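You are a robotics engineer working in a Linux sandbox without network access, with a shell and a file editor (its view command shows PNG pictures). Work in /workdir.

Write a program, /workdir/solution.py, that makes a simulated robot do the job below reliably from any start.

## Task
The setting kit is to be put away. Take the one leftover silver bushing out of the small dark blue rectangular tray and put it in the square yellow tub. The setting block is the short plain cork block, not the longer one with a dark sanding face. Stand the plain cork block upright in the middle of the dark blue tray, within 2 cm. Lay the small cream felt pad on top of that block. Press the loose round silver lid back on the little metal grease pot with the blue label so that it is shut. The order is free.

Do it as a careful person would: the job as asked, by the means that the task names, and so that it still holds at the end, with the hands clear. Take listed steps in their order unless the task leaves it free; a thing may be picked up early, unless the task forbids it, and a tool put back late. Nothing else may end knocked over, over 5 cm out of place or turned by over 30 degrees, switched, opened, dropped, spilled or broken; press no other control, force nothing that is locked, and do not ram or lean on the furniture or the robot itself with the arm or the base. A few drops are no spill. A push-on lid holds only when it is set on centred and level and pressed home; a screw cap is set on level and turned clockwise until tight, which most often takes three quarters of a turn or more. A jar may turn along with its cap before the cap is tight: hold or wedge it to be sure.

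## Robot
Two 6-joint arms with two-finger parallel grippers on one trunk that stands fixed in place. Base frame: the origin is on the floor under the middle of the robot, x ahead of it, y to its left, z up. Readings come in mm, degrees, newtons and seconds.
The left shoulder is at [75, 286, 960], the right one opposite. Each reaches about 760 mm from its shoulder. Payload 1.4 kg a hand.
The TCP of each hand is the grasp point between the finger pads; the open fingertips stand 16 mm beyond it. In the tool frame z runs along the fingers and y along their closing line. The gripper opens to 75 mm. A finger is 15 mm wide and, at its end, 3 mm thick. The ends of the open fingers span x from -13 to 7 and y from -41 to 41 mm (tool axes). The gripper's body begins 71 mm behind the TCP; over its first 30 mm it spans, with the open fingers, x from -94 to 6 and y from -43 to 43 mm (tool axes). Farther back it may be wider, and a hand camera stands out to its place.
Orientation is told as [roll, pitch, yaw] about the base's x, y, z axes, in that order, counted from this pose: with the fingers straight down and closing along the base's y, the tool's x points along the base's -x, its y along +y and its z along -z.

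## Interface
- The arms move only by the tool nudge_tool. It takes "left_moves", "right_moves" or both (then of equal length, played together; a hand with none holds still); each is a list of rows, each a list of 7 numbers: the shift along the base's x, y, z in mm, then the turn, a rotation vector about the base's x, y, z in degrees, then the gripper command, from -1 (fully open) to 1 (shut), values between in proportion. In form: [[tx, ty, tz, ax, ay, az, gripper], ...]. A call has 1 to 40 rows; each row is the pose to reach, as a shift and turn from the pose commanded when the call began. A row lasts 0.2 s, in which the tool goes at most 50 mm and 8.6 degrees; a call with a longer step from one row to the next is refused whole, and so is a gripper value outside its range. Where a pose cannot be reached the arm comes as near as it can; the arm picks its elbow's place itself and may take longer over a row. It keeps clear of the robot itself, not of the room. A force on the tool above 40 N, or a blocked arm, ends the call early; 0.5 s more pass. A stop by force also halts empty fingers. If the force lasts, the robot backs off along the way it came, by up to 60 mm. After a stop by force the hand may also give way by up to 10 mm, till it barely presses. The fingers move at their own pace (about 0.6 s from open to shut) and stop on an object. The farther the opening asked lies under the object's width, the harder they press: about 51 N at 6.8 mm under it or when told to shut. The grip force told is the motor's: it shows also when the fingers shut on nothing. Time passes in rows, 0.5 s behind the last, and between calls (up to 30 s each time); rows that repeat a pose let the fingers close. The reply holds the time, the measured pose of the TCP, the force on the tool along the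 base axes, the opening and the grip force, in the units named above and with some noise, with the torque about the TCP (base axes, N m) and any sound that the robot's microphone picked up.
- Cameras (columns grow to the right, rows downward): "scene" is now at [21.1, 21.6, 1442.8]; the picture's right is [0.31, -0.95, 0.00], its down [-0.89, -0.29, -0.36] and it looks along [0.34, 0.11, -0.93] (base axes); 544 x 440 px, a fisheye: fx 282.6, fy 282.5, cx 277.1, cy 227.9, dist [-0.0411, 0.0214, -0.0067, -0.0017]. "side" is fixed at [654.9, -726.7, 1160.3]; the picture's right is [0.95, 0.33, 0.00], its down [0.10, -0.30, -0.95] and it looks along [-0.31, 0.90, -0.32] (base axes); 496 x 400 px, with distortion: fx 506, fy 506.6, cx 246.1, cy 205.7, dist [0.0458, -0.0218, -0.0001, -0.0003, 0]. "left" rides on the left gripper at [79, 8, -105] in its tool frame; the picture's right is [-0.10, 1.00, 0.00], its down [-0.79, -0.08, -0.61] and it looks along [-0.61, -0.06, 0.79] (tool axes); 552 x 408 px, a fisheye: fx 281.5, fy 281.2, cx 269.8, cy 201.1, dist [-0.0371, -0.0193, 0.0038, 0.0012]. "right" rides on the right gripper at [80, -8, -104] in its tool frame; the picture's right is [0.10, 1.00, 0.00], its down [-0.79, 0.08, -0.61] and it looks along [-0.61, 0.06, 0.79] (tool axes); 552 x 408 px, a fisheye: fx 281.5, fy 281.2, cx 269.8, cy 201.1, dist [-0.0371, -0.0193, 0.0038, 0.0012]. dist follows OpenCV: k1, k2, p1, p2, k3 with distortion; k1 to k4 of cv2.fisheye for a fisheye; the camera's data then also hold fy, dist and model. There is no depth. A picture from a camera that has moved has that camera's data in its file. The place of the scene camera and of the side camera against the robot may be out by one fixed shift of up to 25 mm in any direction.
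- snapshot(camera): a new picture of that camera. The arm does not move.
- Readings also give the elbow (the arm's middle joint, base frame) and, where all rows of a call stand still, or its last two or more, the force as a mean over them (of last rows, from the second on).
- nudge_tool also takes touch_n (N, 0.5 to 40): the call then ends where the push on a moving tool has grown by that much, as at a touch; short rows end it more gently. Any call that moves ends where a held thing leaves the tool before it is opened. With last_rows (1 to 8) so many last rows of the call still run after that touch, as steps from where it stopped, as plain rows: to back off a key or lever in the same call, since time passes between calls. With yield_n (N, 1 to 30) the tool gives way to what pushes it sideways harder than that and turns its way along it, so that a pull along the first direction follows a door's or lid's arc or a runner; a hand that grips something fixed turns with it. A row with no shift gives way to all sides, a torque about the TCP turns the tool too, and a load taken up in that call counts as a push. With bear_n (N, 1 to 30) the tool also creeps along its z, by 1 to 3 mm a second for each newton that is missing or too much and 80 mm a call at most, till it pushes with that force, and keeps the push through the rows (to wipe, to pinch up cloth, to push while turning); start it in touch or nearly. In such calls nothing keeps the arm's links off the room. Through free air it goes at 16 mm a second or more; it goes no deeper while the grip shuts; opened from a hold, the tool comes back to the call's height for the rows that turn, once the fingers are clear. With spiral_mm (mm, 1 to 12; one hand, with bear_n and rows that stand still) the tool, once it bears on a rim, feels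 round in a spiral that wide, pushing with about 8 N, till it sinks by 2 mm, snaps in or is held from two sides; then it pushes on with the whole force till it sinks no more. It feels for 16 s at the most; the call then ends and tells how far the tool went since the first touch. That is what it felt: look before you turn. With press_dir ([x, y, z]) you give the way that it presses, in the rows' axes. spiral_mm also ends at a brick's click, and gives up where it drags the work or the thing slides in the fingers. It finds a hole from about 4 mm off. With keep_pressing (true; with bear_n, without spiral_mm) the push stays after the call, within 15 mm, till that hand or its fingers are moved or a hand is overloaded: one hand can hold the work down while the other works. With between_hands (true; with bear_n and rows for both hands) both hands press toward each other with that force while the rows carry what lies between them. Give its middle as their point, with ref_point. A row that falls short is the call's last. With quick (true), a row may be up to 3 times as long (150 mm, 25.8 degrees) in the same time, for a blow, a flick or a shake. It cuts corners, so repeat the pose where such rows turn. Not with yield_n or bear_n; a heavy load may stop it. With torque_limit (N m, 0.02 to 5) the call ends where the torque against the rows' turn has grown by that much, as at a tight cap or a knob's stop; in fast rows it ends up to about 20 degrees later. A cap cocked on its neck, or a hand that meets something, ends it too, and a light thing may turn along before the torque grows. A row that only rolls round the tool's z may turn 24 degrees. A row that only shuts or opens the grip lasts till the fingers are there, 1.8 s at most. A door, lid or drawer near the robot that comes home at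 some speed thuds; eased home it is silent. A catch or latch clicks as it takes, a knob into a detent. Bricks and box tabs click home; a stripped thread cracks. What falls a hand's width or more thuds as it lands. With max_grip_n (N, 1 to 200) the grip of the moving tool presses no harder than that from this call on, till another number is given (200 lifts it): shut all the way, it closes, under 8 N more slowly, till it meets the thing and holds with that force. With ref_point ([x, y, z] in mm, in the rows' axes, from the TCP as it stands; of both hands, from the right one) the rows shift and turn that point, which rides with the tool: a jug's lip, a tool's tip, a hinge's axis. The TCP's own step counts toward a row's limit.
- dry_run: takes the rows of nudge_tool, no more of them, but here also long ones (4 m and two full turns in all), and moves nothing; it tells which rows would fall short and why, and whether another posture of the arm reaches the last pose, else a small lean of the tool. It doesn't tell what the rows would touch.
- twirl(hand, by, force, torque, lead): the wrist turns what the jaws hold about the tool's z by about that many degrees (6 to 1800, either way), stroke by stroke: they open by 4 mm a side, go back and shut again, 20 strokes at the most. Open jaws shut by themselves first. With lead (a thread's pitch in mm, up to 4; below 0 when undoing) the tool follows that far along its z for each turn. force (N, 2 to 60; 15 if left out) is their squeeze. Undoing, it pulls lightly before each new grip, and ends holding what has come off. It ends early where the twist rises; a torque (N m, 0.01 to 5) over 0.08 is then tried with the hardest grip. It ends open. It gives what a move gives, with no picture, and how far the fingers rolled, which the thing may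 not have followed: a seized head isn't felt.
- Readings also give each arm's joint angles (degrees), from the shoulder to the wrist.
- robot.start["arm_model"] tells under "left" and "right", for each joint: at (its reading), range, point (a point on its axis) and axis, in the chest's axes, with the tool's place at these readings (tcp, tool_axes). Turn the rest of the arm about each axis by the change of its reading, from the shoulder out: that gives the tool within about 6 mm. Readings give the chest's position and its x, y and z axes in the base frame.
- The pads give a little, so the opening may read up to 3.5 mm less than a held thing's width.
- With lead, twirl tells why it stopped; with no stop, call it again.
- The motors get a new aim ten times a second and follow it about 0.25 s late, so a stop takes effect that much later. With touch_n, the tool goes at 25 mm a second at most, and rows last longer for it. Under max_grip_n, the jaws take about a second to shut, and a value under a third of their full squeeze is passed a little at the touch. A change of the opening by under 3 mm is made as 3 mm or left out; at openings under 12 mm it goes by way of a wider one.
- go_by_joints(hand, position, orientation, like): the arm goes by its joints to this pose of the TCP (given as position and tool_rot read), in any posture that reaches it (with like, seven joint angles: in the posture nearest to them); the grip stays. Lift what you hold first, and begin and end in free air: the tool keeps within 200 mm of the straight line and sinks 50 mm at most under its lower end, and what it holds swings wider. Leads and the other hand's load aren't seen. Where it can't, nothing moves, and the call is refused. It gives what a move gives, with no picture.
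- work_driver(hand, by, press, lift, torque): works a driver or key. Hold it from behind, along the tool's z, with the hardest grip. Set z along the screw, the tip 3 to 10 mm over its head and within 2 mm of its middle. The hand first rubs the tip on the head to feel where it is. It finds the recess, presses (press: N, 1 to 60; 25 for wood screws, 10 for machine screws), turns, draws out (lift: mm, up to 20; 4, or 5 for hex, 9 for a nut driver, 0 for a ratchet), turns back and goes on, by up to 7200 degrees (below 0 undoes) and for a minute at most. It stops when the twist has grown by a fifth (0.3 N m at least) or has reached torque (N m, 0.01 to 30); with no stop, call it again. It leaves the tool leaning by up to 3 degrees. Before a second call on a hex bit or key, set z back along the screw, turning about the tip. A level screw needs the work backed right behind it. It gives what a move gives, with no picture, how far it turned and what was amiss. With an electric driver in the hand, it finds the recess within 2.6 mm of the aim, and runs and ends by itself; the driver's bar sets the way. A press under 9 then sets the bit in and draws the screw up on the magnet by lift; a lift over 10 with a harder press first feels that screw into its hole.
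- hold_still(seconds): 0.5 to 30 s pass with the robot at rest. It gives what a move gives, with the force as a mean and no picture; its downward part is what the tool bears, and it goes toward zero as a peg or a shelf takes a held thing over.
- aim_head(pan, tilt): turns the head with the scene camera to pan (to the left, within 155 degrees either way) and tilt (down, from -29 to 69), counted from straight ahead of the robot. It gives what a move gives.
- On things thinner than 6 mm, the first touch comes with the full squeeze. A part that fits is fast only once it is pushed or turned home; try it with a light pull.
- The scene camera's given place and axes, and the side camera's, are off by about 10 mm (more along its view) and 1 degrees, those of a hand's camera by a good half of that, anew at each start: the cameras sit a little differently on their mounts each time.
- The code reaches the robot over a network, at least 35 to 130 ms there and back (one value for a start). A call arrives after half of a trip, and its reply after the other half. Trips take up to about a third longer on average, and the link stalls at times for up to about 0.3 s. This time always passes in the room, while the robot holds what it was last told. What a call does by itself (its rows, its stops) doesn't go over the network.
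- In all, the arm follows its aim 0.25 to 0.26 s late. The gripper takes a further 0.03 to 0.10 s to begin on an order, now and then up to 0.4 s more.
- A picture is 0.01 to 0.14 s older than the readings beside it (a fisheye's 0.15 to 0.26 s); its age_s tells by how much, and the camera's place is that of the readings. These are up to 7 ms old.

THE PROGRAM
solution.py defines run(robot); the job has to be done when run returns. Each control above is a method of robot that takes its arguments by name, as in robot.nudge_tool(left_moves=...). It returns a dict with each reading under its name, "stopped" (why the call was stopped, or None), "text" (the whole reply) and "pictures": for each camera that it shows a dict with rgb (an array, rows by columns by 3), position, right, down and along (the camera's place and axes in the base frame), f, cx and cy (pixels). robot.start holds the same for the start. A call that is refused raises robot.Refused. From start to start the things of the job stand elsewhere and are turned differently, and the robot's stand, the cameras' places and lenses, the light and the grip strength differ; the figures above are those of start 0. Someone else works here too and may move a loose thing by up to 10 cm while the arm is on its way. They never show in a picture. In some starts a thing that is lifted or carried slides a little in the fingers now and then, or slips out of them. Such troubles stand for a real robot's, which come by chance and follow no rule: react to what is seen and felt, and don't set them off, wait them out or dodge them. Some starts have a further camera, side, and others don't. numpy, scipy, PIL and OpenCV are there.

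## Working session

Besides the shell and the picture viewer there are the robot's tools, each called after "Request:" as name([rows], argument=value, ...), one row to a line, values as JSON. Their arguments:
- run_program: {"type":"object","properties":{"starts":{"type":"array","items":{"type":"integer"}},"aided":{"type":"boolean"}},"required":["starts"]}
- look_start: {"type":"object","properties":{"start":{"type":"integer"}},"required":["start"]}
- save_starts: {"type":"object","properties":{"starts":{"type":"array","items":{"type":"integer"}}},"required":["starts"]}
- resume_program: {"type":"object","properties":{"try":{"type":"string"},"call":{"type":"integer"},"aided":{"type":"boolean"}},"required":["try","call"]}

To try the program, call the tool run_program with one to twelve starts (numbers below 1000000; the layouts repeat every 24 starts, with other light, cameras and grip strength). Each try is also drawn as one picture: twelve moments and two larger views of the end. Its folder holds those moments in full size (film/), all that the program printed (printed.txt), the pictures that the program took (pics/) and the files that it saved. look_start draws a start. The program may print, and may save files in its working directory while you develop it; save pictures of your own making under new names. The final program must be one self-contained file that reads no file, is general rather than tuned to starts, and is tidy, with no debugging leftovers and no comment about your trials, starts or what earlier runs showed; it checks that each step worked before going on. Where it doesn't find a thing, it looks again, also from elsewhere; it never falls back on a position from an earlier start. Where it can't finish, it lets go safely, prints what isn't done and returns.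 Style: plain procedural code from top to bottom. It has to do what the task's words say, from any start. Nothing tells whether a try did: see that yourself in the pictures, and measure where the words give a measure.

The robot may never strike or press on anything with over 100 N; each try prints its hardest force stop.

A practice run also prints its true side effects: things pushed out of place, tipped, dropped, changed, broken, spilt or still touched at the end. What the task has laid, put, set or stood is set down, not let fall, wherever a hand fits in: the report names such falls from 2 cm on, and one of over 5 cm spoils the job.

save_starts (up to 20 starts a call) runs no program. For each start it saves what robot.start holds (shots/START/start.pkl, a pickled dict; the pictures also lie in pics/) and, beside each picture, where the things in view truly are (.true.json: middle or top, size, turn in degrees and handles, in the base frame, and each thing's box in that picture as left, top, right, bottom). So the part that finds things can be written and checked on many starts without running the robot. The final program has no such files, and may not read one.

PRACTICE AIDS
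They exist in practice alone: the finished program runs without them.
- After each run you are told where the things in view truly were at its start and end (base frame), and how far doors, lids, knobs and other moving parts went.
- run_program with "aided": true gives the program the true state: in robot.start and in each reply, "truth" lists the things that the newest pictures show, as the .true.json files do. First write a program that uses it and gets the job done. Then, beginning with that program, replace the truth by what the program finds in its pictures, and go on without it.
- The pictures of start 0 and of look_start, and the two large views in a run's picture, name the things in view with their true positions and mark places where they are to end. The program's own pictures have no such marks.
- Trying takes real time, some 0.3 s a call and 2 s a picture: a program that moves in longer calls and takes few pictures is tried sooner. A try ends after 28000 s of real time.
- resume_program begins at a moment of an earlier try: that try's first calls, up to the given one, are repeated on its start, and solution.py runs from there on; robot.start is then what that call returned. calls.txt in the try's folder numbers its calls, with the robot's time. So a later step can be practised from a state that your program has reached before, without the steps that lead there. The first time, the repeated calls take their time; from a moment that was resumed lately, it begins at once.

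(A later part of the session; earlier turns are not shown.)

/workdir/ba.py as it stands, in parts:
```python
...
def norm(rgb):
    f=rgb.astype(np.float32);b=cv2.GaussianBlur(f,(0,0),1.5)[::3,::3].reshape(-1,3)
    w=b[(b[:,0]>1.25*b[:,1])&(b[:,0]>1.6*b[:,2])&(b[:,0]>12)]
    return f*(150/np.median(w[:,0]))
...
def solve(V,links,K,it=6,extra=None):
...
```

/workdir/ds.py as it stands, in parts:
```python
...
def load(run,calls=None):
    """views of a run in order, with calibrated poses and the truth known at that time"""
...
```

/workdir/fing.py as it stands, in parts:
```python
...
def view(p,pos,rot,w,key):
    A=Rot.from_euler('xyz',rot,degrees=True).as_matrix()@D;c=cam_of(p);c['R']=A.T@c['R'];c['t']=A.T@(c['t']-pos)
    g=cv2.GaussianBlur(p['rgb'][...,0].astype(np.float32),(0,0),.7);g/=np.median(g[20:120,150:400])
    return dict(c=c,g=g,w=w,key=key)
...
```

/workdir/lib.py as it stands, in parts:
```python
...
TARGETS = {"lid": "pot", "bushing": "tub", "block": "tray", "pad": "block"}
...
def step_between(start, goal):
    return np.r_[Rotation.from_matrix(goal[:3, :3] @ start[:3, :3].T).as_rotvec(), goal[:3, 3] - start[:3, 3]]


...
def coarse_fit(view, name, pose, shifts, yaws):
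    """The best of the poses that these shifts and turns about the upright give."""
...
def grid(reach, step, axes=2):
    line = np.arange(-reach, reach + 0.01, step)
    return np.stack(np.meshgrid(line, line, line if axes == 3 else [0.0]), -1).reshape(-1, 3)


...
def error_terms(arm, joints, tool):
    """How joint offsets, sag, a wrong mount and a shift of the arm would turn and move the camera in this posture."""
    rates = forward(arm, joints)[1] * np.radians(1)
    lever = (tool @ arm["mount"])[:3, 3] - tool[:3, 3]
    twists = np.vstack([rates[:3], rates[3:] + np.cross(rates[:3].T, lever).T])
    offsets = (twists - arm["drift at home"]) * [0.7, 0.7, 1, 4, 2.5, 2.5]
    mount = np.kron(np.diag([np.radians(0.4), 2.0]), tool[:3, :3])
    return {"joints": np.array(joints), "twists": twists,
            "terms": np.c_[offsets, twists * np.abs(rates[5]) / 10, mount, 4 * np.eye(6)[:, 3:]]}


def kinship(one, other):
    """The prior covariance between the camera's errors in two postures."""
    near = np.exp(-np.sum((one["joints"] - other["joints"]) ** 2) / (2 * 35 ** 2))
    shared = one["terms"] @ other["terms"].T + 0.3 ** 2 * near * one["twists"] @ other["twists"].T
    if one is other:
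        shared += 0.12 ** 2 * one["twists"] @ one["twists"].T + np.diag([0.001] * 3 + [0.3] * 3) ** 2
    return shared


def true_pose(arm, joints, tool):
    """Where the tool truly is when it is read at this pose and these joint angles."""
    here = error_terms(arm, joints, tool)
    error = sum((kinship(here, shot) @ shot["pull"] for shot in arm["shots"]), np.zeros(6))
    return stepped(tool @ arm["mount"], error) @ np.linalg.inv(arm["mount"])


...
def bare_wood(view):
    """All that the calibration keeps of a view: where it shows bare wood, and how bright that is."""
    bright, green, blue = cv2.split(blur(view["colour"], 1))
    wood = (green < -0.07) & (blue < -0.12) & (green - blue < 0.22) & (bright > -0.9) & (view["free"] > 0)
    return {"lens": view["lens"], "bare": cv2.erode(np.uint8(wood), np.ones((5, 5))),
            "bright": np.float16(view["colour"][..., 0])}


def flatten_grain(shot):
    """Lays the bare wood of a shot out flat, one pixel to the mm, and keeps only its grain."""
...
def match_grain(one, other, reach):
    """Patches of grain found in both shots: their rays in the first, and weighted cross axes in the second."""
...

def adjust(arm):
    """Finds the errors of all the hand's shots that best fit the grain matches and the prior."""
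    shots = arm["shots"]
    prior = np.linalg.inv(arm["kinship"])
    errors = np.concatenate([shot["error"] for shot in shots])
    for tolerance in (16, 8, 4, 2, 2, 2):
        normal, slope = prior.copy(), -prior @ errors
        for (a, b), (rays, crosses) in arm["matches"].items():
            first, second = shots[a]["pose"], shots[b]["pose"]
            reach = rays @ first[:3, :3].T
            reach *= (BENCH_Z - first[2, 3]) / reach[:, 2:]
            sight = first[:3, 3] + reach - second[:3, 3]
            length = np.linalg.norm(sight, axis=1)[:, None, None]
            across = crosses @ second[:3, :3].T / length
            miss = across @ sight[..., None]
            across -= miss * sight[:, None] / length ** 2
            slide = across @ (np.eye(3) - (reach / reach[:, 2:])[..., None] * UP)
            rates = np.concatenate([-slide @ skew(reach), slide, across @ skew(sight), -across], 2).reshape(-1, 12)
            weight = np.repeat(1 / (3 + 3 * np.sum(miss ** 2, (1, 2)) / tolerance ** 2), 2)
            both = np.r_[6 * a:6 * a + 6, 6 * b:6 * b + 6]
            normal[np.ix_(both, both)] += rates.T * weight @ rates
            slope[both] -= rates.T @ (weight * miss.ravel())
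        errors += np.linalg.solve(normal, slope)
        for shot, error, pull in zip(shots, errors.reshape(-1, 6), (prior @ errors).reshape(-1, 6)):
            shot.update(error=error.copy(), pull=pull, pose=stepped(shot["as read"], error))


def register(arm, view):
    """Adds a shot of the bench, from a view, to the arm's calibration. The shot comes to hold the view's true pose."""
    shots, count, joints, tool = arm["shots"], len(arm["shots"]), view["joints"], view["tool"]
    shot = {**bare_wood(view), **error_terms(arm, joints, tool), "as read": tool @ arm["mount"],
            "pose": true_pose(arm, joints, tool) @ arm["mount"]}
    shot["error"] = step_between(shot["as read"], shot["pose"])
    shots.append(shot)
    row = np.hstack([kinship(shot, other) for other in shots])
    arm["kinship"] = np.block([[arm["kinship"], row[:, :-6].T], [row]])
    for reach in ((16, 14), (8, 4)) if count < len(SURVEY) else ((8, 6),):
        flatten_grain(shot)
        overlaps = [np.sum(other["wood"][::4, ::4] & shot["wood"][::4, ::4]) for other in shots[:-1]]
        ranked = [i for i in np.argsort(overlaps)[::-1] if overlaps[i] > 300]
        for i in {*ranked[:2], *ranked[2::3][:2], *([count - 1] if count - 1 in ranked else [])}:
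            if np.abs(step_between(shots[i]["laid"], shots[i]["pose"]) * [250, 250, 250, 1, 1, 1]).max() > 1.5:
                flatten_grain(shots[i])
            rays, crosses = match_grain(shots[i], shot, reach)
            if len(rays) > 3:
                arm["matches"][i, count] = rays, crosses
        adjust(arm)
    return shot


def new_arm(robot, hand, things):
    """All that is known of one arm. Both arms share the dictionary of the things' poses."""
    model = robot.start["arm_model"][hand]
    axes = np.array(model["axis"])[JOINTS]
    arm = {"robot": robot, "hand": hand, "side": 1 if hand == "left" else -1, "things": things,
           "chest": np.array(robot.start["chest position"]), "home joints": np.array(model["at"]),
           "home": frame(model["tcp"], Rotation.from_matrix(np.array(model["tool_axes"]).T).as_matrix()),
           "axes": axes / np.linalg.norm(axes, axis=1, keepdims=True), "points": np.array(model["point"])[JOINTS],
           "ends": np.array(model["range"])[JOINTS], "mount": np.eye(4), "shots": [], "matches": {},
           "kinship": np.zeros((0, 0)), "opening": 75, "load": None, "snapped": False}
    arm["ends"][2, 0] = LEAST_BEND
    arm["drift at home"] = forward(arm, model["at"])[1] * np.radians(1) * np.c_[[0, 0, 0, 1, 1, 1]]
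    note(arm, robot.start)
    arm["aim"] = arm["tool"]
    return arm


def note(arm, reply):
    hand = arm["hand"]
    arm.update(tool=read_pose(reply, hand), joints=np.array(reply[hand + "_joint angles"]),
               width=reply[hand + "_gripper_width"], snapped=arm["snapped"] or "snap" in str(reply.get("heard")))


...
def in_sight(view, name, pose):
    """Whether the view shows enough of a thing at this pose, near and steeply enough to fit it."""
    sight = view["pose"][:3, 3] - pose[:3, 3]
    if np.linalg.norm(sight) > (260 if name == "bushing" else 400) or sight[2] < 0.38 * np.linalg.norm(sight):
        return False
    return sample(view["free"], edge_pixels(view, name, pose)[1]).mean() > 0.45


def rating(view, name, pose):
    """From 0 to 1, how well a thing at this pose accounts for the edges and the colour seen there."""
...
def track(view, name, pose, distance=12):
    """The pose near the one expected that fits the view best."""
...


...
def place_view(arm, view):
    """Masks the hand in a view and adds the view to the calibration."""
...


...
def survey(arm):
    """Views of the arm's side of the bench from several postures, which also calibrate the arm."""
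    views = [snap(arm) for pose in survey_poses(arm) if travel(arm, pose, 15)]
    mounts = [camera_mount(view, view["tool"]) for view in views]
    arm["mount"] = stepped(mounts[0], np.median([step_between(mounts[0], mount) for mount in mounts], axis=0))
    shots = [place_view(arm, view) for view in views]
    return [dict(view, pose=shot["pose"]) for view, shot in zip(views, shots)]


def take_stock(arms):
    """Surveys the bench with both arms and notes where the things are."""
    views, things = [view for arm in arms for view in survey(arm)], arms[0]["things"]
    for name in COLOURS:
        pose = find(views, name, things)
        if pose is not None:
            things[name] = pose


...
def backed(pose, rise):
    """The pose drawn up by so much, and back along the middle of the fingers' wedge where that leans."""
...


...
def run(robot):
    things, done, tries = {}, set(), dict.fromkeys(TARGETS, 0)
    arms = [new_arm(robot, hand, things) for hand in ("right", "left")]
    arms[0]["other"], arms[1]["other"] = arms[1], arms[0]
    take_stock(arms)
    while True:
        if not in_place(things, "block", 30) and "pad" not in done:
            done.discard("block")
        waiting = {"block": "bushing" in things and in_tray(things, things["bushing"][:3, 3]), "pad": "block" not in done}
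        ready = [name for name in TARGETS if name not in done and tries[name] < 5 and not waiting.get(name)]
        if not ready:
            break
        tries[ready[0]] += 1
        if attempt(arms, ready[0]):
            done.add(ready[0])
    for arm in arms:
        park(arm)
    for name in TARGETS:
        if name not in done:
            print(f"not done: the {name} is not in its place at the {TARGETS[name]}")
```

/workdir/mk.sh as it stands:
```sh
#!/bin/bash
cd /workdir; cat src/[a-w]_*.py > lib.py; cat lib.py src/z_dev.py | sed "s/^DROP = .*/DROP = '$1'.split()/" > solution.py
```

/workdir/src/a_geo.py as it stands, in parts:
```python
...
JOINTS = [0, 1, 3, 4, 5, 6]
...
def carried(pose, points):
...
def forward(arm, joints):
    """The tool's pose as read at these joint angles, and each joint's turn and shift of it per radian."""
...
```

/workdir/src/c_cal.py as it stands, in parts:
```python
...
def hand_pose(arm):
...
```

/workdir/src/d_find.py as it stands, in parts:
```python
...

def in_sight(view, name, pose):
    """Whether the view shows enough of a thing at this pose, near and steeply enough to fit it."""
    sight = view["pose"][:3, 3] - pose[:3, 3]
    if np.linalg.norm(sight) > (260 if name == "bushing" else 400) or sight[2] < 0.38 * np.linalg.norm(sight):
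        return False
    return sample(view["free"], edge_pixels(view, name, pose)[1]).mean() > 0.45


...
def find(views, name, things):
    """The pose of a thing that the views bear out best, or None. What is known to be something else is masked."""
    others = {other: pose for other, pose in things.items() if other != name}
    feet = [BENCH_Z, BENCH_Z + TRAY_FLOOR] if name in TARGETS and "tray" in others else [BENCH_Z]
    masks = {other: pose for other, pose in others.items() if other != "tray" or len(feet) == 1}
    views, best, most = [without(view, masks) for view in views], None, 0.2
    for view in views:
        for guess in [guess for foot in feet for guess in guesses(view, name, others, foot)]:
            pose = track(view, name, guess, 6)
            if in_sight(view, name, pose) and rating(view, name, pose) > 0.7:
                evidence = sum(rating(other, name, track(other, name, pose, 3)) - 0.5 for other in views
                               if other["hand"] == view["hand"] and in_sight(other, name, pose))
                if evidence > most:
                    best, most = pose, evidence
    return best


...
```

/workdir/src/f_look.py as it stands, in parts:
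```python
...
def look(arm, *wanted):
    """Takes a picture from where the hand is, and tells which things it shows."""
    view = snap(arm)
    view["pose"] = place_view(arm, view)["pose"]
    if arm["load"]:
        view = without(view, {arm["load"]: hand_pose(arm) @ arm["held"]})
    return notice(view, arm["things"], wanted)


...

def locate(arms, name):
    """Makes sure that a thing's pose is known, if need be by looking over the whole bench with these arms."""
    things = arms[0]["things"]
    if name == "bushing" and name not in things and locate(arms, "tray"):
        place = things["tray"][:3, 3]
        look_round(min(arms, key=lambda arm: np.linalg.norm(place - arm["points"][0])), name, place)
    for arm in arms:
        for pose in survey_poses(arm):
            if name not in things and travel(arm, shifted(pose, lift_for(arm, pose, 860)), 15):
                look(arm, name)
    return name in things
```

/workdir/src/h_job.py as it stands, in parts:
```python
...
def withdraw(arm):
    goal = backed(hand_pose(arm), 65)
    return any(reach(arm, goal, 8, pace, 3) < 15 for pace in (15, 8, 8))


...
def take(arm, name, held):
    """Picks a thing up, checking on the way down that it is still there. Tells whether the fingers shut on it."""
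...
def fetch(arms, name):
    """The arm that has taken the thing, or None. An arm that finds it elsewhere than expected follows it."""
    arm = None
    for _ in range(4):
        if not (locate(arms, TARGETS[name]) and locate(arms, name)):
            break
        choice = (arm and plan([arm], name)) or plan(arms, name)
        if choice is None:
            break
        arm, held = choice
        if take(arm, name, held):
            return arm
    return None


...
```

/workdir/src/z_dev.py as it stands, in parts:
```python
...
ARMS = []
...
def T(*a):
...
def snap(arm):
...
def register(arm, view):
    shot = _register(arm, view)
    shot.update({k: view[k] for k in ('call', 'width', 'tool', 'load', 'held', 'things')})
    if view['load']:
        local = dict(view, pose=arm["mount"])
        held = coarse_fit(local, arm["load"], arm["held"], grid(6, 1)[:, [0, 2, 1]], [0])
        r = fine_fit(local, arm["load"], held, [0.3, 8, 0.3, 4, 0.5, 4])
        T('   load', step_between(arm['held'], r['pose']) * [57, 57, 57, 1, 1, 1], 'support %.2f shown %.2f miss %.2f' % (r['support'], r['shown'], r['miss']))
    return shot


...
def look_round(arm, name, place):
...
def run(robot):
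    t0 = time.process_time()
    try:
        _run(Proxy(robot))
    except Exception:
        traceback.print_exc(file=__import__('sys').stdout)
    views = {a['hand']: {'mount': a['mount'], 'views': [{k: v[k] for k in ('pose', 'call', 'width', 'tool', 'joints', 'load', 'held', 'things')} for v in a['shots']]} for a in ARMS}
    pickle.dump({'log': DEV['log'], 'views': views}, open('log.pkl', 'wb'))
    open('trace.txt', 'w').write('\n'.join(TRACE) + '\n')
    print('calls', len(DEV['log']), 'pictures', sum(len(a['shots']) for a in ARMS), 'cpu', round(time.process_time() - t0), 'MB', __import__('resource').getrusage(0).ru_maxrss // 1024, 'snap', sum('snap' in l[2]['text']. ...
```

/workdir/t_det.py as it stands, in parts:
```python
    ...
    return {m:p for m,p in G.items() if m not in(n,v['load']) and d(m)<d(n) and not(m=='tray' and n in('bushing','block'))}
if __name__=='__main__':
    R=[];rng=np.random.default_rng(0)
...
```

View /tmp/m.png

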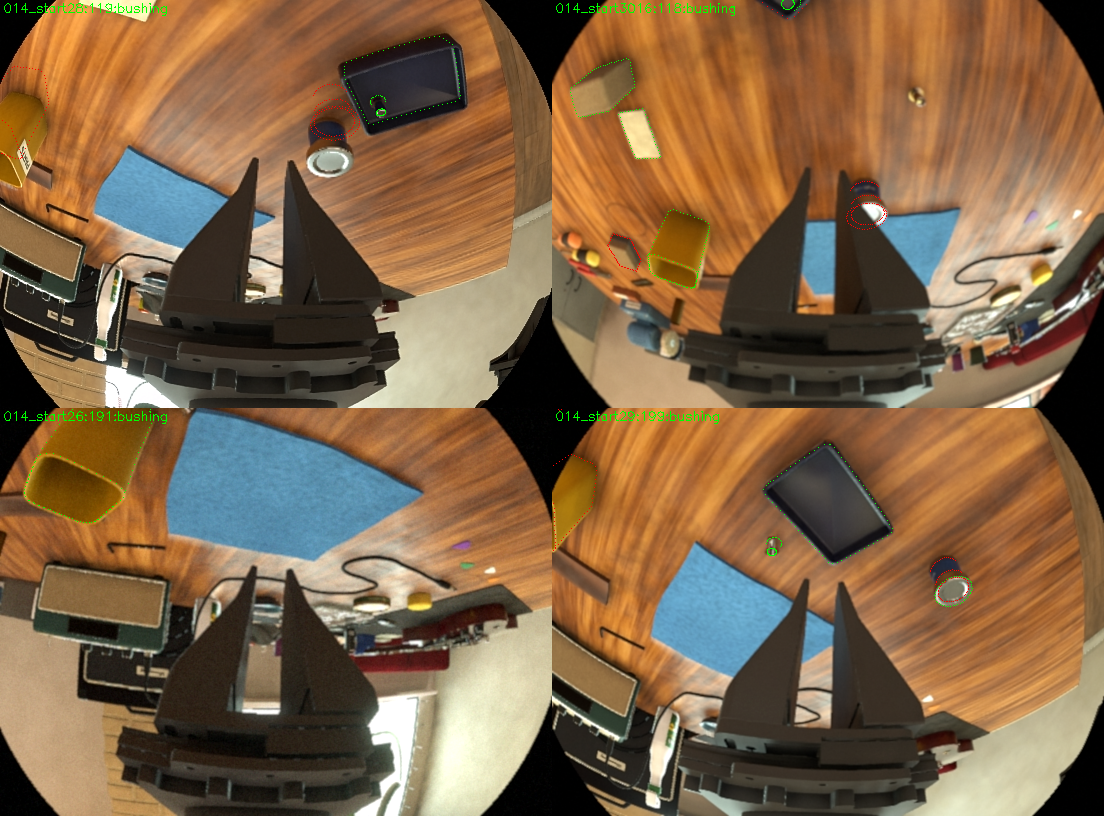

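```bash
cd /workdir; cp lib.py lib_old.py; python - <<'EOF'
def sub(f,a,b):
    s=open(f).read(); assert s.count(a)==1,(f,a,s.count(a)); open(f,'w').write(s.replace(a,b))
c='src/c_cal.py'
sub(c,'return {"joints": np.array(joints), "twists": twists,','return {"hand": arm["hand"], "joints": np.array(joints), "twists": twists,')
sub(c,'''in two postures."""
''','''in two postures."""
    if one["hand"] != other["hand"]:
        return np.zeros((6, 6))
''')
sub(c,'''for shot in arm["shots"]), np.zeros(6))''','''for shot in arm["chart"]["shots"]), np.zeros(6))''')
sub(c,'''def adjust(arm):
    """Finds the errors of all the hand's shots that best fit the grain matches and the prior."""
    shots = arm["shots"]
    prior = np.linalg.inv(arm["kinship"])''','''def adjust(chart, tolerances):
    """Finds the errors of all the shots that best fit the grain matches and the prior."""
    shots, prior = chart["shots"], np.linalg.inv(chart["kinship"])''')
sub(c,'for tolerance in (16, 8, 4, 2, 2, 2):','for tolerance in tolerances:')
sub(c,'in arm["matches"].items()','in chart["matches"].items()')
s=open(c).read()
i,j=s.index('def register'),s.index('def new_arm')
s=s[:i]+'''def partners(shots, shot, hand):
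    """The numbers of this hand's other shots that share wood with the shot, from the most to the least."""
    overlaps = {i: np.sum(other["wood"][::4, ::4] & shot["wood"][::4, ::4]) for i, other in enumerate(shots)
                if other["hand"] == hand and other is not shot}
    return [i for i in sorted(overlaps, key=overlaps.get, reverse=True) if overlaps[i] > 300]


def link(chart, pairs, reach, tolerances=(16, 8, 4, 2, 2, 2)):
    """Matches the grain in these pairs of shots, within so many mm, and adjusts the chart to it."""
    for pair in pairs:
        shots = [chart["shots"][i] for i in pair]
        for shot in shots:
            if np.abs(step_between(shot["laid"], shot["pose"]) * [250, 250, 250, 1, 1, 1]).max() > 1.5:
                flatten_grain(shot)
        rays, crosses = match_grain(*shots, reach)
        chart["matches"].pop(pair, None)
        if len(rays) > 3:
            chart["matches"][pair] = rays, crosses
    adjust(chart, tolerances)


def register(arm, view):
    """Adds a shot of the bench, from a view, to the chart. The shot comes to hold the view's true pose."""
    chart, joints, tool = arm["chart"], view["joints"], view["tool"]
    shots, count = chart["shots"], len(chart["shots"])
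    shot = {**bare_wood(view), **error_terms(arm, joints, tool), "as read": tool @ arm["mount"],
            "pose": true_pose(arm, joints, tool) @ arm["mount"]}
    shot["error"] = step_between(shot["as read"], shot["pose"])
    shots.append(shot)
    row = np.hstack([kinship(shot, other) for other in shots])
    chart["kinship"] = np.block([[chart["kinship"], row[:, :-6].T], [row]])
    flatten_grain(shot)
    for reach in ((8, 6),) if chart["joined"] else ((16, 14), (8, 4)):
        own = partners(shots, shot, arm["hand"])
        others = partners(shots, shot, arm["other"]["hand"])[:1] if chart["joined"] else []
        link(chart, [(i, count) for i in {*own[:2], *own[2::3][:2], *{count - 1} & {*own}, *others}], reach)
    return shot


def join_hands(chart):
    """Brings the two hands' shots into one frame by the grain that both have seen."""
    shots = chart["shots"]
    pairs = [(i, j) for j, shot in enumerate(shots) if shot["hand"] == "left" for i in partners(shots, shot, "right")[:2]]
    link(chart, pairs, (32, 32), (400, 200, 100, 50, 25, 12, 6, 3))
    link(chart, pairs, (8, 6))
    chart["joined"] = True


'''+s[j:]
s=s.replace('''def new_arm(robot, hand, things):
    """All that is known of one arm. Both arms share the dictionary of the things' poses."""''','''def new_arm(robot, hand, chart, things):
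    """All that is known of one arm. Both arms share the chart of the bench and the things' poses."""''')
s=s.replace('"things": things,','"chart": chart, "things": things,').replace(''' "shots": [], "matches": {},
           "kinship": np.zeros((0, 0)), "opening"''',''' "opening"''')
s=s.replace('''def note(arm''','''def new_arms(robot):
    chart, things = {"shots": [], "matches": {}, "kinship": np.zeros((0, 0)), "joined": False}, {}
    right, left = (new_arm(robot, hand, chart, things) for hand in ("right", "left"))
    right["other"], left["other"] = left, right
    return [right, left]


def note(arm''')
open(c,'w').write(s)
f='src/f_look.py'
sub(f,'''    shots = [place_view(arm, view) for view in views]
    return [dict(view, pose=shot["pose"]) for view, shot in zip(views, shots)]
''','''    return [(view, place_view(arm, view)) for view in views]
''')
sub(f,'''    views, things = [view for arm in arms for view in survey(arm)], arms[0]["things"]
''','''    taken, things = [pair for arm in arms for pair in survey(arm)], arms[0]["things"]
    join_hands(arms[0]["chart"])
    views = [dict(view, pose=shot["pose"]) for view, shot in taken]
''')
sub(f,'''"""Views of the arm's side of the bench from several postures, which also calibrate the arm."""''','''"""Views of the arm's side of the bench from several postures, each with its shot. They calibrate the arm."""''')
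sub('src/h_job.py','''    things, done, tries = {}, set(), dict.fromkeys(TARGETS, 0)
    arms = [new_arm(robot, hand, things) for hand in ("right", "left")]
    arms[0]["other"], arms[1]["other"] = arms[1], arms[0]
''','''    arms = new_arms(robot)
    things, done, tries = arms[0]["things"], set(), dict.fromkeys(TARGETS, 0)
''')
z='src/z_dev.py'
sub(z,"for v in a['shots']]}","for v in a['chart']['shots'] if v['hand'] == a['hand']]}")
sub(z,"sum(len(a['shots']) for a in ARMS)","len(ARMS[0]['chart']['shots'])")
EOF
./mk.sh; cat > t_join.py <<'EOF'
import sys,time,types,lib
from ds import *
def offs(V,pose):
    O={}
    for v in V:
        u=dict(v,pose=pose(v))
        for n in('tray','tub','pot','pad','block'):
            if n in v['fresh'] and n!=v['load'] and abs(v['truth'][n][2,3]-760)<1.5 and v['call']<=V[11]['call'] and in_sight(u,n,v['truth'][n]):
                p=track(u,n,coarse_fit(u,n,v['truth'][n],grid(30,2.5),[0]),3)
                if rating(u,n,p)>.8: O.setdefault(n,{}).setdefault(v['hand'],[]).append(p[:2,3]-v['truth'][n][:2,3])
    O={n:{h:np.median(x,0) for h,x in d.items()} for n,d in O.items()}
    return 'abs %.0f diff %s'%(max(np.linalg.norm(x) for d in O.values() for x in d.values()),[int(round(np.linalg.norm(d['left']-d['right']))) for d in O.values() if len(d)==2])
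for run in sys.argv[1:]:
    D=pickle.load(open(f'runs/{run}/log.pkl','rb'));calls=sorted(v['call'] for h in D['views'].values() for v in h['views'])[:30]
    V=load(run,calls);arms={a['hand']:a for a in new_arms(types.SimpleNamespace(start=D['log'][0][2]))};chart=arms['left']['chart'];t=time.process_time();pe=[]
    for k,v in enumerate(V):
        a=arms[v['hand']];a['mount']=v['mount']
        if k==12:
            for u in V[:12]: u['before']=u['shot']['pose']
            n=set(chart['matches']);join_hands(chart);cross=[len(m[0]) for p,m in chart['matches'].items() if p not in n]
            for u in V[:12]: u['joined']=u['shot']['pose']
        pred=true_pose(a,v['joints'],v['tool'])@a['mount'];v['shot']=register(a,v)
        if k>=12: pe.append(np.abs(step_between(pred,v['shot']['pose'])*[57,57,57,1,1,1]))
    t=time.process_time()-t
    print(run,'before',offs(V[:12],lambda v:v['before']),'| joined',offs(V[:12],lambda v:v['joined']),'| end',offs(V[:12],lambda v:v['shot']['pose']),'cross',sum(cross),'pred',np.max(pe,0).round(1),'t %.0f'%t,flush=True)
EOF
export OMP_NUM_THREADS=1; (python t_join.py 014_start28 013_start3016 012_start15 012_start16 012_start18 012_start19 012_start20 > /tmp/a.txt 2>&1 & python t_join.py 012_start21 012_start24 012_start25 013_start1014 013_start2015 013_start4017 013_start50018 > /tmp/b.txt 2>&1; wait); cat /tmp/a.txt /tmp/b.txt | cut -c1-220
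```

```text
014_start28 before abs 10 diff [8, 6, 7] | joined abs 7 diff [1, 0, 1] | end abs 8 diff [1, 0, 1] cross 545 pred [0.4 0.1 0.3 1.2 1.8 1.2] t 5
013_start3016 before abs 13 diff [14, 17, 17] | joined abs 8 diff [1, 1, 1] | end abs 8 diff [1, 1, 1] cross 563 pred [0.4 0.2 0.3 1.4 2.4 1.7] t 6
012_start15 before abs 8 diff [7] | joined abs 5 diff [0] | end abs 6 diff [0] cross 627 pred [0.2 0.2 0.3 0.8 2.4 0.5] t 5
012_start16 before abs 12 diff [14, 16, 16] | joined abs 7 diff [1, 1, 1] | end abs 6 diff [1, 1, 1] cross 625 pred [0.4 0.4 0.3 2.  2.  1.7] t 6
012_start18 before abs 8 diff [11, 11] | joined abs 4 diff [2, 1] | end abs 4 diff [1, 1] cross 537 pred [0.2 0.2 0.3 0.6 2.  1.3] t 6
012_start19 before abs 8 diff [8, 7, 10] | joined abs 3 diff [1, 1, 1] | end abs 2 diff [1, 1, 1] cross 476 pred [0.2 0.1 0.3 1.  1.9 1.2] t 5
012_start20 before abs 7 diff [10, 10] | joined abs 2 diff [0, 1] | end abs 1 diff [0, 1] cross 653 pred [0.3 0.2 0.3 1.  2.5 1.4] t 6
012_start21 before abs 7 diff [5, 4, 9] | joined abs 2 diff [1, 1, 0] | end abs 3 diff [1, 1, 0] cross 481 pred [0.3 0.1 0.4 1.1 1.9 1. ] t 5
012_start24 before abs 3 diff [2, 3, 4] | joined abs 2 diff [1, 1, 1] | end abs 2 diff [1, 1, 1] cross 450 pred [0.3 0.1 0.3 1.2 1.8 2.4] t 5
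012_start25 before abs 7 diff [7, 9] | joined abs 2 diff [1, 1] | end abs 2 diff [1, 1] cross 443 pred [0.3 0.2 0.4 1.7 1.2 1.3] t 6
013_start1014 before abs 5 diff [1, 2] | joined abs 4 diff [1, 1, 1] | end abs 4 diff [1, 1, 1] cross 396 pred [0.2 0.2 0.2 0.8 2.6 1.5] t 5
013_start2015 before abs 8 diff [5, 2, 5] | joined abs 6 diff [0, 1, 0] | end abs 5 diff [0, 1, 0] cross 590 pred [0.5 0.2 0.3 1.1 2.2 1.3] t 6
013_start4017 before abs 7 diff [1, 2] | joined abs 6 diff [1, 1] | end abs 4 diff [1, 1] cross 522 pred [0.3 0.2 0.4 1.  2.  1.1] t 5
013_start50018 before abs 7 diff [11] | joined abs 4 diff [0] | end abs 3 diff [0] cross 543 pred [0.4 0.3 0.3 0.9 2.1 1.8] t 6
```

```bash
cd /workdir; cat > t_replay.py <<'EOF'
import sys,time,types,lib
from ds import *
def replay(run,upto=999,each=None):
    D=pickle.load(open(f'runs/{run}/log.pkl','rb'));calls=[c for c in sorted(v['call'] for h in D['views'].values() for v in h['views']) if c<=upto]
    V=load(run,calls);arms={a['hand']:a for a in new_arms(types.SimpleNamespace(start=D['log'][0][2]))};chart=arms['left']['chart']
    for k,v in enumerate(V):
        a=arms[v['hand']];a['mount']=v['mount']
        if k==12: join_hands(chart)
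        v['logged']=v['pose'];v['pred']=true_pose(a,v['joints'],v['tool'])@a['mount'];v['shot']=register(a,v);v['pose']=v['first']=v['shot']['pose']
        v['nm']=[len(m[0]) for p,m in chart['matches'].items() if p[1]==k]
        if each and k>=12: each(v)
    for v in V: v['pose']=v['shot']['pose']
    return V,arms
if __name__=='__main__':
    def each(v):
        o={}
        for n in('tray','tub','pot','pad','block'):
            if n in v['fresh'] and n!=v['load'] and in_sight(v,n,v['truth'][n]):
                p=track(v,n,coarse_fit(v,n,v['truth'][n],grid(35,2.5),[0]),3)
                if rating(v,n,p)>.75: o[n]=(p[:2,3]-v['truth'][n][:2,3]).round().astype(int).tolist()
        print(v['call'],v['hand'][0],v['joints'][JOINTS].round().astype(int),'pred',(step_between(v['pred'],v['pose'])*[57,57,57,1,1,1]).round(1),v['nm'],o)
    replay(sys.argv[1],int(sys.argv[2]),lambda v:v['call']>=int(sys.argv[3]) and each(v))
EOF
export OMP_NUM_THREADS=1; python t_replay.py 014_start28 119 88; awk '$1>=110' runs/014_start28/calls.txt
```

```text
97 r [ 48  53  57  56  80 -25] pred [-0.3  0.1  0.   1.2 -1.6 -1.2] [14, 10, 5] {'tray': [0, -7], 'pot': [-1, -7]}
103 r [ 48  57  59  50  81 -25] pred [-0.4 -0.   0.  -0.   0.3 -0.9] [7, 4, 11] {'tray': [-1, -8], 'pot': [0, -7]}
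109 r [ 48  58  61  47  80 -25] pred [-0.1  0.   0.1 -0.6  0.  -0.2] [5, 6, 6, 6] {'tray': [-2, -8]}
119 r [39 52 55 53 89 -1] pred [ 0. -0. -0. -0. -0. -0.] [] {'tray': [25, 28]}
110 238.3 s nudge_tool
111 241.9 s nudge_tool
112 245.8 s nudge_tool
113 247.4 s nudge_tool
114 253.9 s nudge_tool
115 257.3 s nudge_tool
116 259.1 s nudge_tool
117 262.6 s nudge_tool
118 265.9 s nudge_tool
119 266.0 s snapshot
120 272.4 s nudge_tool
```

```bash
cd /workdir; cat > /tmp/x.py <<'EOF'
import sys;sys.path.insert(0,'/workdir')
from ds import *
D=pickle.load(open('runs/014_start28/log.pkl','rb'));L=D['log']
for i in range(112,121):
    n,a,r,_=L[i]
    rows=a.get('right_moves') or a.get('left_moves') or [[0]]
    print(i,n,list(a)[:1],len(rows),np.round(rows[-1]),r.get('right_position'),r.get('right_tool_rot'),r['stopped'],[(np.round(p['position']),p.get('age_s')) for p in r['pictures'].values()])
v=load('014_start28',[119])[0];print(v['tool'][:3,3],(v['tool']@v['mount'])[:3,3],v['pose'][:3,3])
print(L[119][2]['text'][:300])
EOF
OMP_NUM_THREADS=1 python /tmp/x.py
```

```text
112 nudge_tool ['right_moves'] 18 [ 238. -247.  -18.   13.  -15.  -57.    1.] [466.1, 33.4, 874.2] [1.7, -20.0, 58.1] emulated slip of bushing []
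113 nudge_tool ['right_moves'] 4 [0. 0. 0. 0. 0. 0. 1.] [466.9, 33.7, 873.7] [1.5, -20.2, 58.0] None []
114 nudge_tool ['right_moves'] 29 [ 0. -2. 72.  1. -1. -0.  1.] [469.3, 33.1, 957.3] [0.4, -22.7, 58.2] None []
115 nudge_tool ['right_moves'] 14 [-1.  0. -5. -0.  0.  0.  1.] [464.6, 29.4, 929.7] [1.9, -18.8, 58.0] None []
116 nudge_tool ['right_moves'] 6 [ 1.  1.  9.  1. -1. -0.  1.] [471.4, 36.3, 963.6] [0.1, -24.2, 58.3] None []
117 nudge_tool ['right_moves'] 13 [-0. -2. -8. -1.  1.  0.  1.] [464.8, 28.3, 935.2] [1.4, -19.1, 58.0] None []
118 nudge_tool ['right_moves'] 13 [  0.   2. -73.   0.  -0. -19.   1.] [465.9, 28.8, 871.9] [0.4, -20.5, 39.5] None []
119 snapshot ['camera'] 1 [0] None None None [(array([385., -48., 943.]), 0.195)]
120 nudge_tool ['right_moves'] 25 [-196. -427.   71.   -4.   27.  -64.    1.] [275.7, -394.1, 946.0] [-0.3, 3.8, -25.7] None []
[465.9  28.8 871.9] [392.35 -43.83 943.32] [385.57 -43.76 942.13]
taken
```

```bash
cd /workdir; cat > /tmp/x.py <<'EOF'
import sys;sys.path.insert(0,'/workdir')
from ds import *
D=pickle.load(open('runs/014_start28/log.pkl','rb'));L=D['log']
for i in range(110,119):
    n,a,r,_=L[i]
    print(i,r['right_joint angles'],r['right_ft_force'],[l for l in r['text'].split('\n') if not l.startswith(('time','left','right','chest','head','truth'))])
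print(np.round(L[114][1]['right_moves'],1)[::4]); print(np.round(L[115][1]['right_moves'],1)[::3])
EOF
OMP_NUM_THREADS=1 python /tmp/x.py; awk '$1>=110' runs/014_start28/trace.txt | cut -c1-150
```

```text
110 [48.3, 56.9, 0.0, 57.7, 52.0, 80.3, -24.7] [-0.7, -0.3, -2.2] []
111 [48.1, 55.8, 0.0, 44.1, 67.1, 80.2, -24.8] [0.0, -0.7, -2.6] []
112 [38.3, 55.3, 0.0, 47.2, 59.2, 81.8, -18.8] [5.4, 2.9, 1.5] []
113 [38.3, 55.2, 0.0, 47.6, 58.6, 81.9, -18.6] [5.3, 3.6, 1.1] []
114 [38.1, 61.6, 0.0, 16.0, 81.0, 82.0, -18.6] [-2.6, -1.8, -0.2] []
115 [38.1, 63.9, 0.0, 17.6, 81.4, 81.9, -18.9] [4.3, 3.7, -1.8] []
116 [38.2, 61.0, 0.0, 16.0, 80.1, 81.9, -18.4] [-3.9, -2.5, 0.9] []
117 [38.1, 63.1, 0.0, 17.8, 81.5, 82.3, -18.9] [-1.0, -0.4, -1.6] []
118 [38.9, 51.7, 0.0, 54.6, 53.2, 89.4, -0.6] [-7.7, -6.4, -1.9] []
[[ 0.2  0.1  0.7  0.1 -0.1 -0.   0.6]
 [ 1.8  0.6  9.8  0.6 -0.7 -0.   0.6]
 [ 1.5  0.2 20.3  0.6 -0.7 -0.   0.6]
 [ 1.2 -0.3 34.4  0.6 -0.7 -0.   0.6]
 [ 0.9 -0.8 49.2  0.6 -0.7 -0.   0.6]
 [ 0.6 -1.2 61.8  0.6 -0.7 -0.   0.6]
 [ 0.4 -1.5 69.7  0.6 -0.7 -0.   0.6]
 [ 0.3 -1.6 71.6  0.6 -0.7 -0.   0.6]]
[[ 0.1  0.1  0.7  0.1 -0.1  0.   0.6]
 [ 1.7  1.5 10.6  1.1 -1.4  0.   0.6]
 [ 1.3  1.4  7.7  0.9 -1.2  0.1  0.6]
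 [-0.2  0.4 -1.4  0.1 -0.2  0.2  0.6]
 [-0.8  0.  -5.1 -0.2  0.3  0.2  0.6]]
 110    reach (8, 12) [386.  89. 821.] calls 1 err [-0.3  0.4  0.1 -0.4 -0.6 -3.7] F [-0.7 -0.3 -2.2] w 6.4 
 110 PUT bushing
 111    reach (10,) [386.  89. 887.] calls 1 err [-0.2  0.2 -0.2  0.9 -1.5 -1.8] F [ 0.  -0.7 -2.6] w 6.4 
 113    grip 14 w 14.0 err [  3.5  -2.8 -16.2  79.2 -53.2  -7.9] 
 116    reach (8, 15, 3) [463.  33. 944.] calls 3 err [ 2.9 -3.3 -0.2  5.3  5.3 26.9] F [-3.9 -2.5  0.9] w 14.0 
 117    reach (8, 8, 3) [463.  33. 944.] calls 1 err [-0.8  0.4 -0.  -1.  -2.5 -3.1] F [-1.  -0.4 -1.6] w 14.0 
 117 ROUND bushing [464.   35.5 879.7]
 119    look ('bushing',) ['bushing', 'tray'] {'tray': array([19.4, 24.9, -0. ])}
```

```bash
cd /workdir; cat > t_still.py <<'EOF'
import sys
from ds import *
A=[]
for d in sorted(sum([glob.glob(f'runs/{r}*/log.pkl') for r in sys.argv[1:]],[])):
    D=pickle.load(open(d,'rb'));L=D['log'];out=[]
    for h in D['views']:
        M={}
        for v in D['views'][h]['views']:
            p=L[v['call']][2]['pictures'][h];M[v['call']]=carried(np.linalg.inv(v['tool']),p['position'])
        m=np.median(list(M.values()),0)
        for c,x in M.items():
            e=np.linalg.norm(x-m);A.append(e)
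            if e>1.0: out.append((c,round(e,1)))
    if out: print(d[5:-8],out)
print(len(A),np.percentile(A,[50,90,97,99,100]))
EOF
OMP_NUM_THREADS=1 python t_still.py 012 013 014 | cut -c1-250
```

```text
012_start16 [(43, np.float64(1.2))]
013_start700020 [(65, np.float64(1.1))]
014_start26 [(108, np.float64(1.0)), (311, np.float64(1.0))]
014_start29 [(31, np.float64(1.1))]
1009 [0.32 0.59 0.75 0.92 1.16]
```

```bash
cd /workdir; cat > /tmp/x.py <<'EOF'
import sys;sys.path.insert(0,'/workdir')
from t_replay import *
V,arms=replay('014_start28',119);v=V[-1];chart=arms['left']['chart'];S=chart['shots'];k=len(S)-1;s=S[k]
K=chart['kinship'];K[-6:,-6:]+=np.diag([.1,.1,.1,30,30,30])**2
own=partners(S,s,'right')[:3]+partners(S,s,'left')[:2];print(own)
p0=s['pose']
for r,t in(((45,45),(400,200,100,50,25,12,6,3)),((16,16),(50,25,12,6,3)),((8,6),(8,4,2,2))):
    link(chart,[(i,k) for i in own],r,t);print([len(m[0]) for p,m in chart['matches'].items() if p[1]==k],step_between(p0,s['pose'])*[57,57,57,1,1,1])
tool=s['pose']@np.linalg.inv(v['mount']);rates=forward(arms['right'],v['joints'])[1]*np.radians(1)
print('as joints',np.linalg.solve(rates,step_between(p0@np.linalg.inv(v['mount']),tool)))
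EOF
OMP_NUM_THREADS=1 python /tmp/x.py
```

```text
[5, 4, 3, 7, 6]
[17, 15, 20, 11] [ -1.4    0.35  -0.02 -15.9   -9.72 -17.28]
[52, 45, 46, 37, 33] [ -2.08   2.5    0.17 -10.06  -8.19 -11.88]
[55, 43, 41, 38, 32] [ -2.08   2.49   0.16 -10.05  -8.2  -11.9 ]
as joints [ 0.03 -0.8   4.97 -0.91  0.01 -0.14]
```

```bash
cd /workdir; cat > t_dist.py <<'EOF'
import pickle,sys,glob,numpy as np
for d in sorted(sum([glob.glob(f'runs/{r}*/log.pkl') for r in sys.argv[1:]],[])):
    L=pickle.load(open(d,'rb'))['log'];T={};out=[];had=set()
    for i,l in enumerate(L):
        had|={x[0] for x in l[3] if x[0]}
        for t in l[2].get('truth') or []:
            c=np.array(t['centre']);n=t['name']
            if 'pick' in n: continue
            if n in T and np.linalg.norm(c-T[n][0])>12 and not any(h in n for h in had): out.append(f"{n}[{T[n][1]}-{i}] {np.round(c-T[n][0]).astype(int)} load {[x[0] for x in l[3] if x[0]]}")
            T[n]=c,i
    if out: print(d[5:-8],'; '.join(out)[:200])
EOF
python t_dist.py 008 009 010 011 012 013 014
```

```text
008_start12 parts tub[46-47] [-12  -1   0] load ['bushing']; parts tub[50-51] [-18  -6   0] load []; parts tub[54-55] [-134  -90   72] load []; parts tub[55-56] [-25  -3 -27] load []; parts tub[71-72] [ 42  -6 -4
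008_start3 parts tub[61-62] [-127   38    0] load []; plain cork block[61-62] [-24   0   0] load []; strap pin[61-62] [-163   38    0] load []; strap pin[65-66] [41 -5  0] load []; parts tub[66-67] [-21  -5   9]
010_start12 felt pad[92-93] [-52  61   0] load []
010_start5 strap pin[44-44] [  8 -24   0] load ['bushing']; strap pin[44-45] [-8 24  0] load ['bushing']; strap pin[45-45] [  8 -24   0] load ['bushing']; strap pin[45-46] [-8 24  0] load ['bushing']; strap pin[
011_start11 strap pin[9-9] [ -9 -23   0] load []; strap pin[9-10] [ 9 23  0] load []; strap pin[10-10] [ -9 -23   0] load []; strap pin[10-11] [ 9 23  0] load []; strap pin[11-11] [ -9 -23   0] load []; strap pin
011_start13 grease pot[29-30] [12 56  0] load []
011_start14 felt pad[116-117] [-6 61  0] load []; felt pad[117-118] [-3 35  0] load []
011_start16 strap pin[12-85] [-21 -15   0] load ['bushing']; strap pin[85-85] [21 15  0] load ['bushing']; strap pin[85-86] [-21 -15   0] load ['bushing']; strap pin[86-86] [21 15  0] load ['bushing']
011_start23 plain cork block[93-94] [  2 -94   0] load []
012_start16 strap pin[12-73] [-21 -15   0] load ['bushing']; strap pin[73-73] [21 15  0] load ['bushing']; strap pin[73-74] [-21 -15   0] load ['bushing']; strap pin[74-74] [21 15  0] load ['bushing']; strap pin[
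012_start20 strap pin[12-61] [-23   6   0] load []; strap pin[61-61] [23 -6  0] load []; strap pin[61-61] [-17 -19   0] load []; strap pin[61-62] [-6 25  0] load []; strap pin[62-62] [23 -6  0] load []; strap pin
012_start25 grease pot[27-28] [-56 -25   0] load []; grease pot[28-29] [-11  -5   0] load []
013_start3016 grease pot[99-100] [-27  19  -5] load ['lid']
013_start800021 grease pot[26-27] [-62  10   0] load []
014_start26 bit tray[384-385] [-40  61   0] load []
014_start29 strap pin[115-115] [  8 -24   0] load []; strap pin[115-116] [-8 24  0] load []; strap pin[116-116] [  8 -24   0] load []
```

```bash
cd /workdir; python - <<'EOF'
def sub(f,a,b):
    s=open(f).read(); assert s.count(a)==1,(f,a,s.count(a)); open(f,'w').write(s.replace(a,b))
h='src/h_job.py'
sub(h,'''    goal = backed(hand_pose(arm), 65)
''','''    goal = backed(hand_pose(arm), np.clip(890 - hand_pose(arm)[2, 3], 0, 65))
''')
sub(h,'''        if choice is None:
            break
        arm, held = choice
        if take(arm, name, held):
            return arm
''','''        if choice is None:
            look_round(nearest(arms, things[name]), name, things.pop(name)[:3, 3])
            return None
        arm, held = choice
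        if take(arm, name, held):
            return arm
''')
sub(h,'''    arm = None
''','''    arm, things = None, arms[0]["things"]
''')
f='src/f_look.py'
sub(f,'''    view = snap(arm)
    view["pose"] = place_view(arm, view)["pose"]
''','''    for _ in range(2):
        view = snap(arm)
        shot = place_view(arm, view)
        view["pose"] = shot["pose"]
        if shot["matched"]:
            break
        note(arm, arm["robot"].hold_still(seconds=1))
''')
sub(f,'''"""Takes a picture from where the hand is, and tells which things it shows."""''','''"""Takes a picture, and another if its grain fits no earlier one. Tells which things it shows."""''')
sub(f,'''def locate(''','''def nearest(arms, pose):
    return min(arms, key=lambda arm: np.linalg.norm(pose[:3, 3] - arm["points"][0]))


def locate(''')
sub(f,'''        place = things["tray"][:3, 3]
        look_round(min(arms, key=lambda arm: np.linalg.norm(place - arm["points"][0])), name, place)
''','''        look_round(nearest(arms, things["tray"]), name, things["tray"][:3, 3])
''')
sub('src/c_cal.py','''*others}], reach)
''','''*others}], reach)
    shot["matched"] = any(pair[1] == count for pair in chart["matches"])
''')
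d='src/d_find.py'
sub(d,'def in_sight(view, name, pose):','def in_sight(view, name, pose, share=0.45):')
sub(d,'.mean() > 0.45','.mean() > share')
sub(d,'if in_sight(view, name, pose) and rating','if in_sight(view, name, pose, 0.7) and rating')
z='src/z_dev.py'
sub(z,"    if view['load']:\n","    if not shot['matched'] and arm['chart']['joined']:\n        T('   unmatched')\n    if view['load']:\n")
EOF
./mk.sh; python -c "import solution; print(solution.DROP)"
```

```text
[]
```

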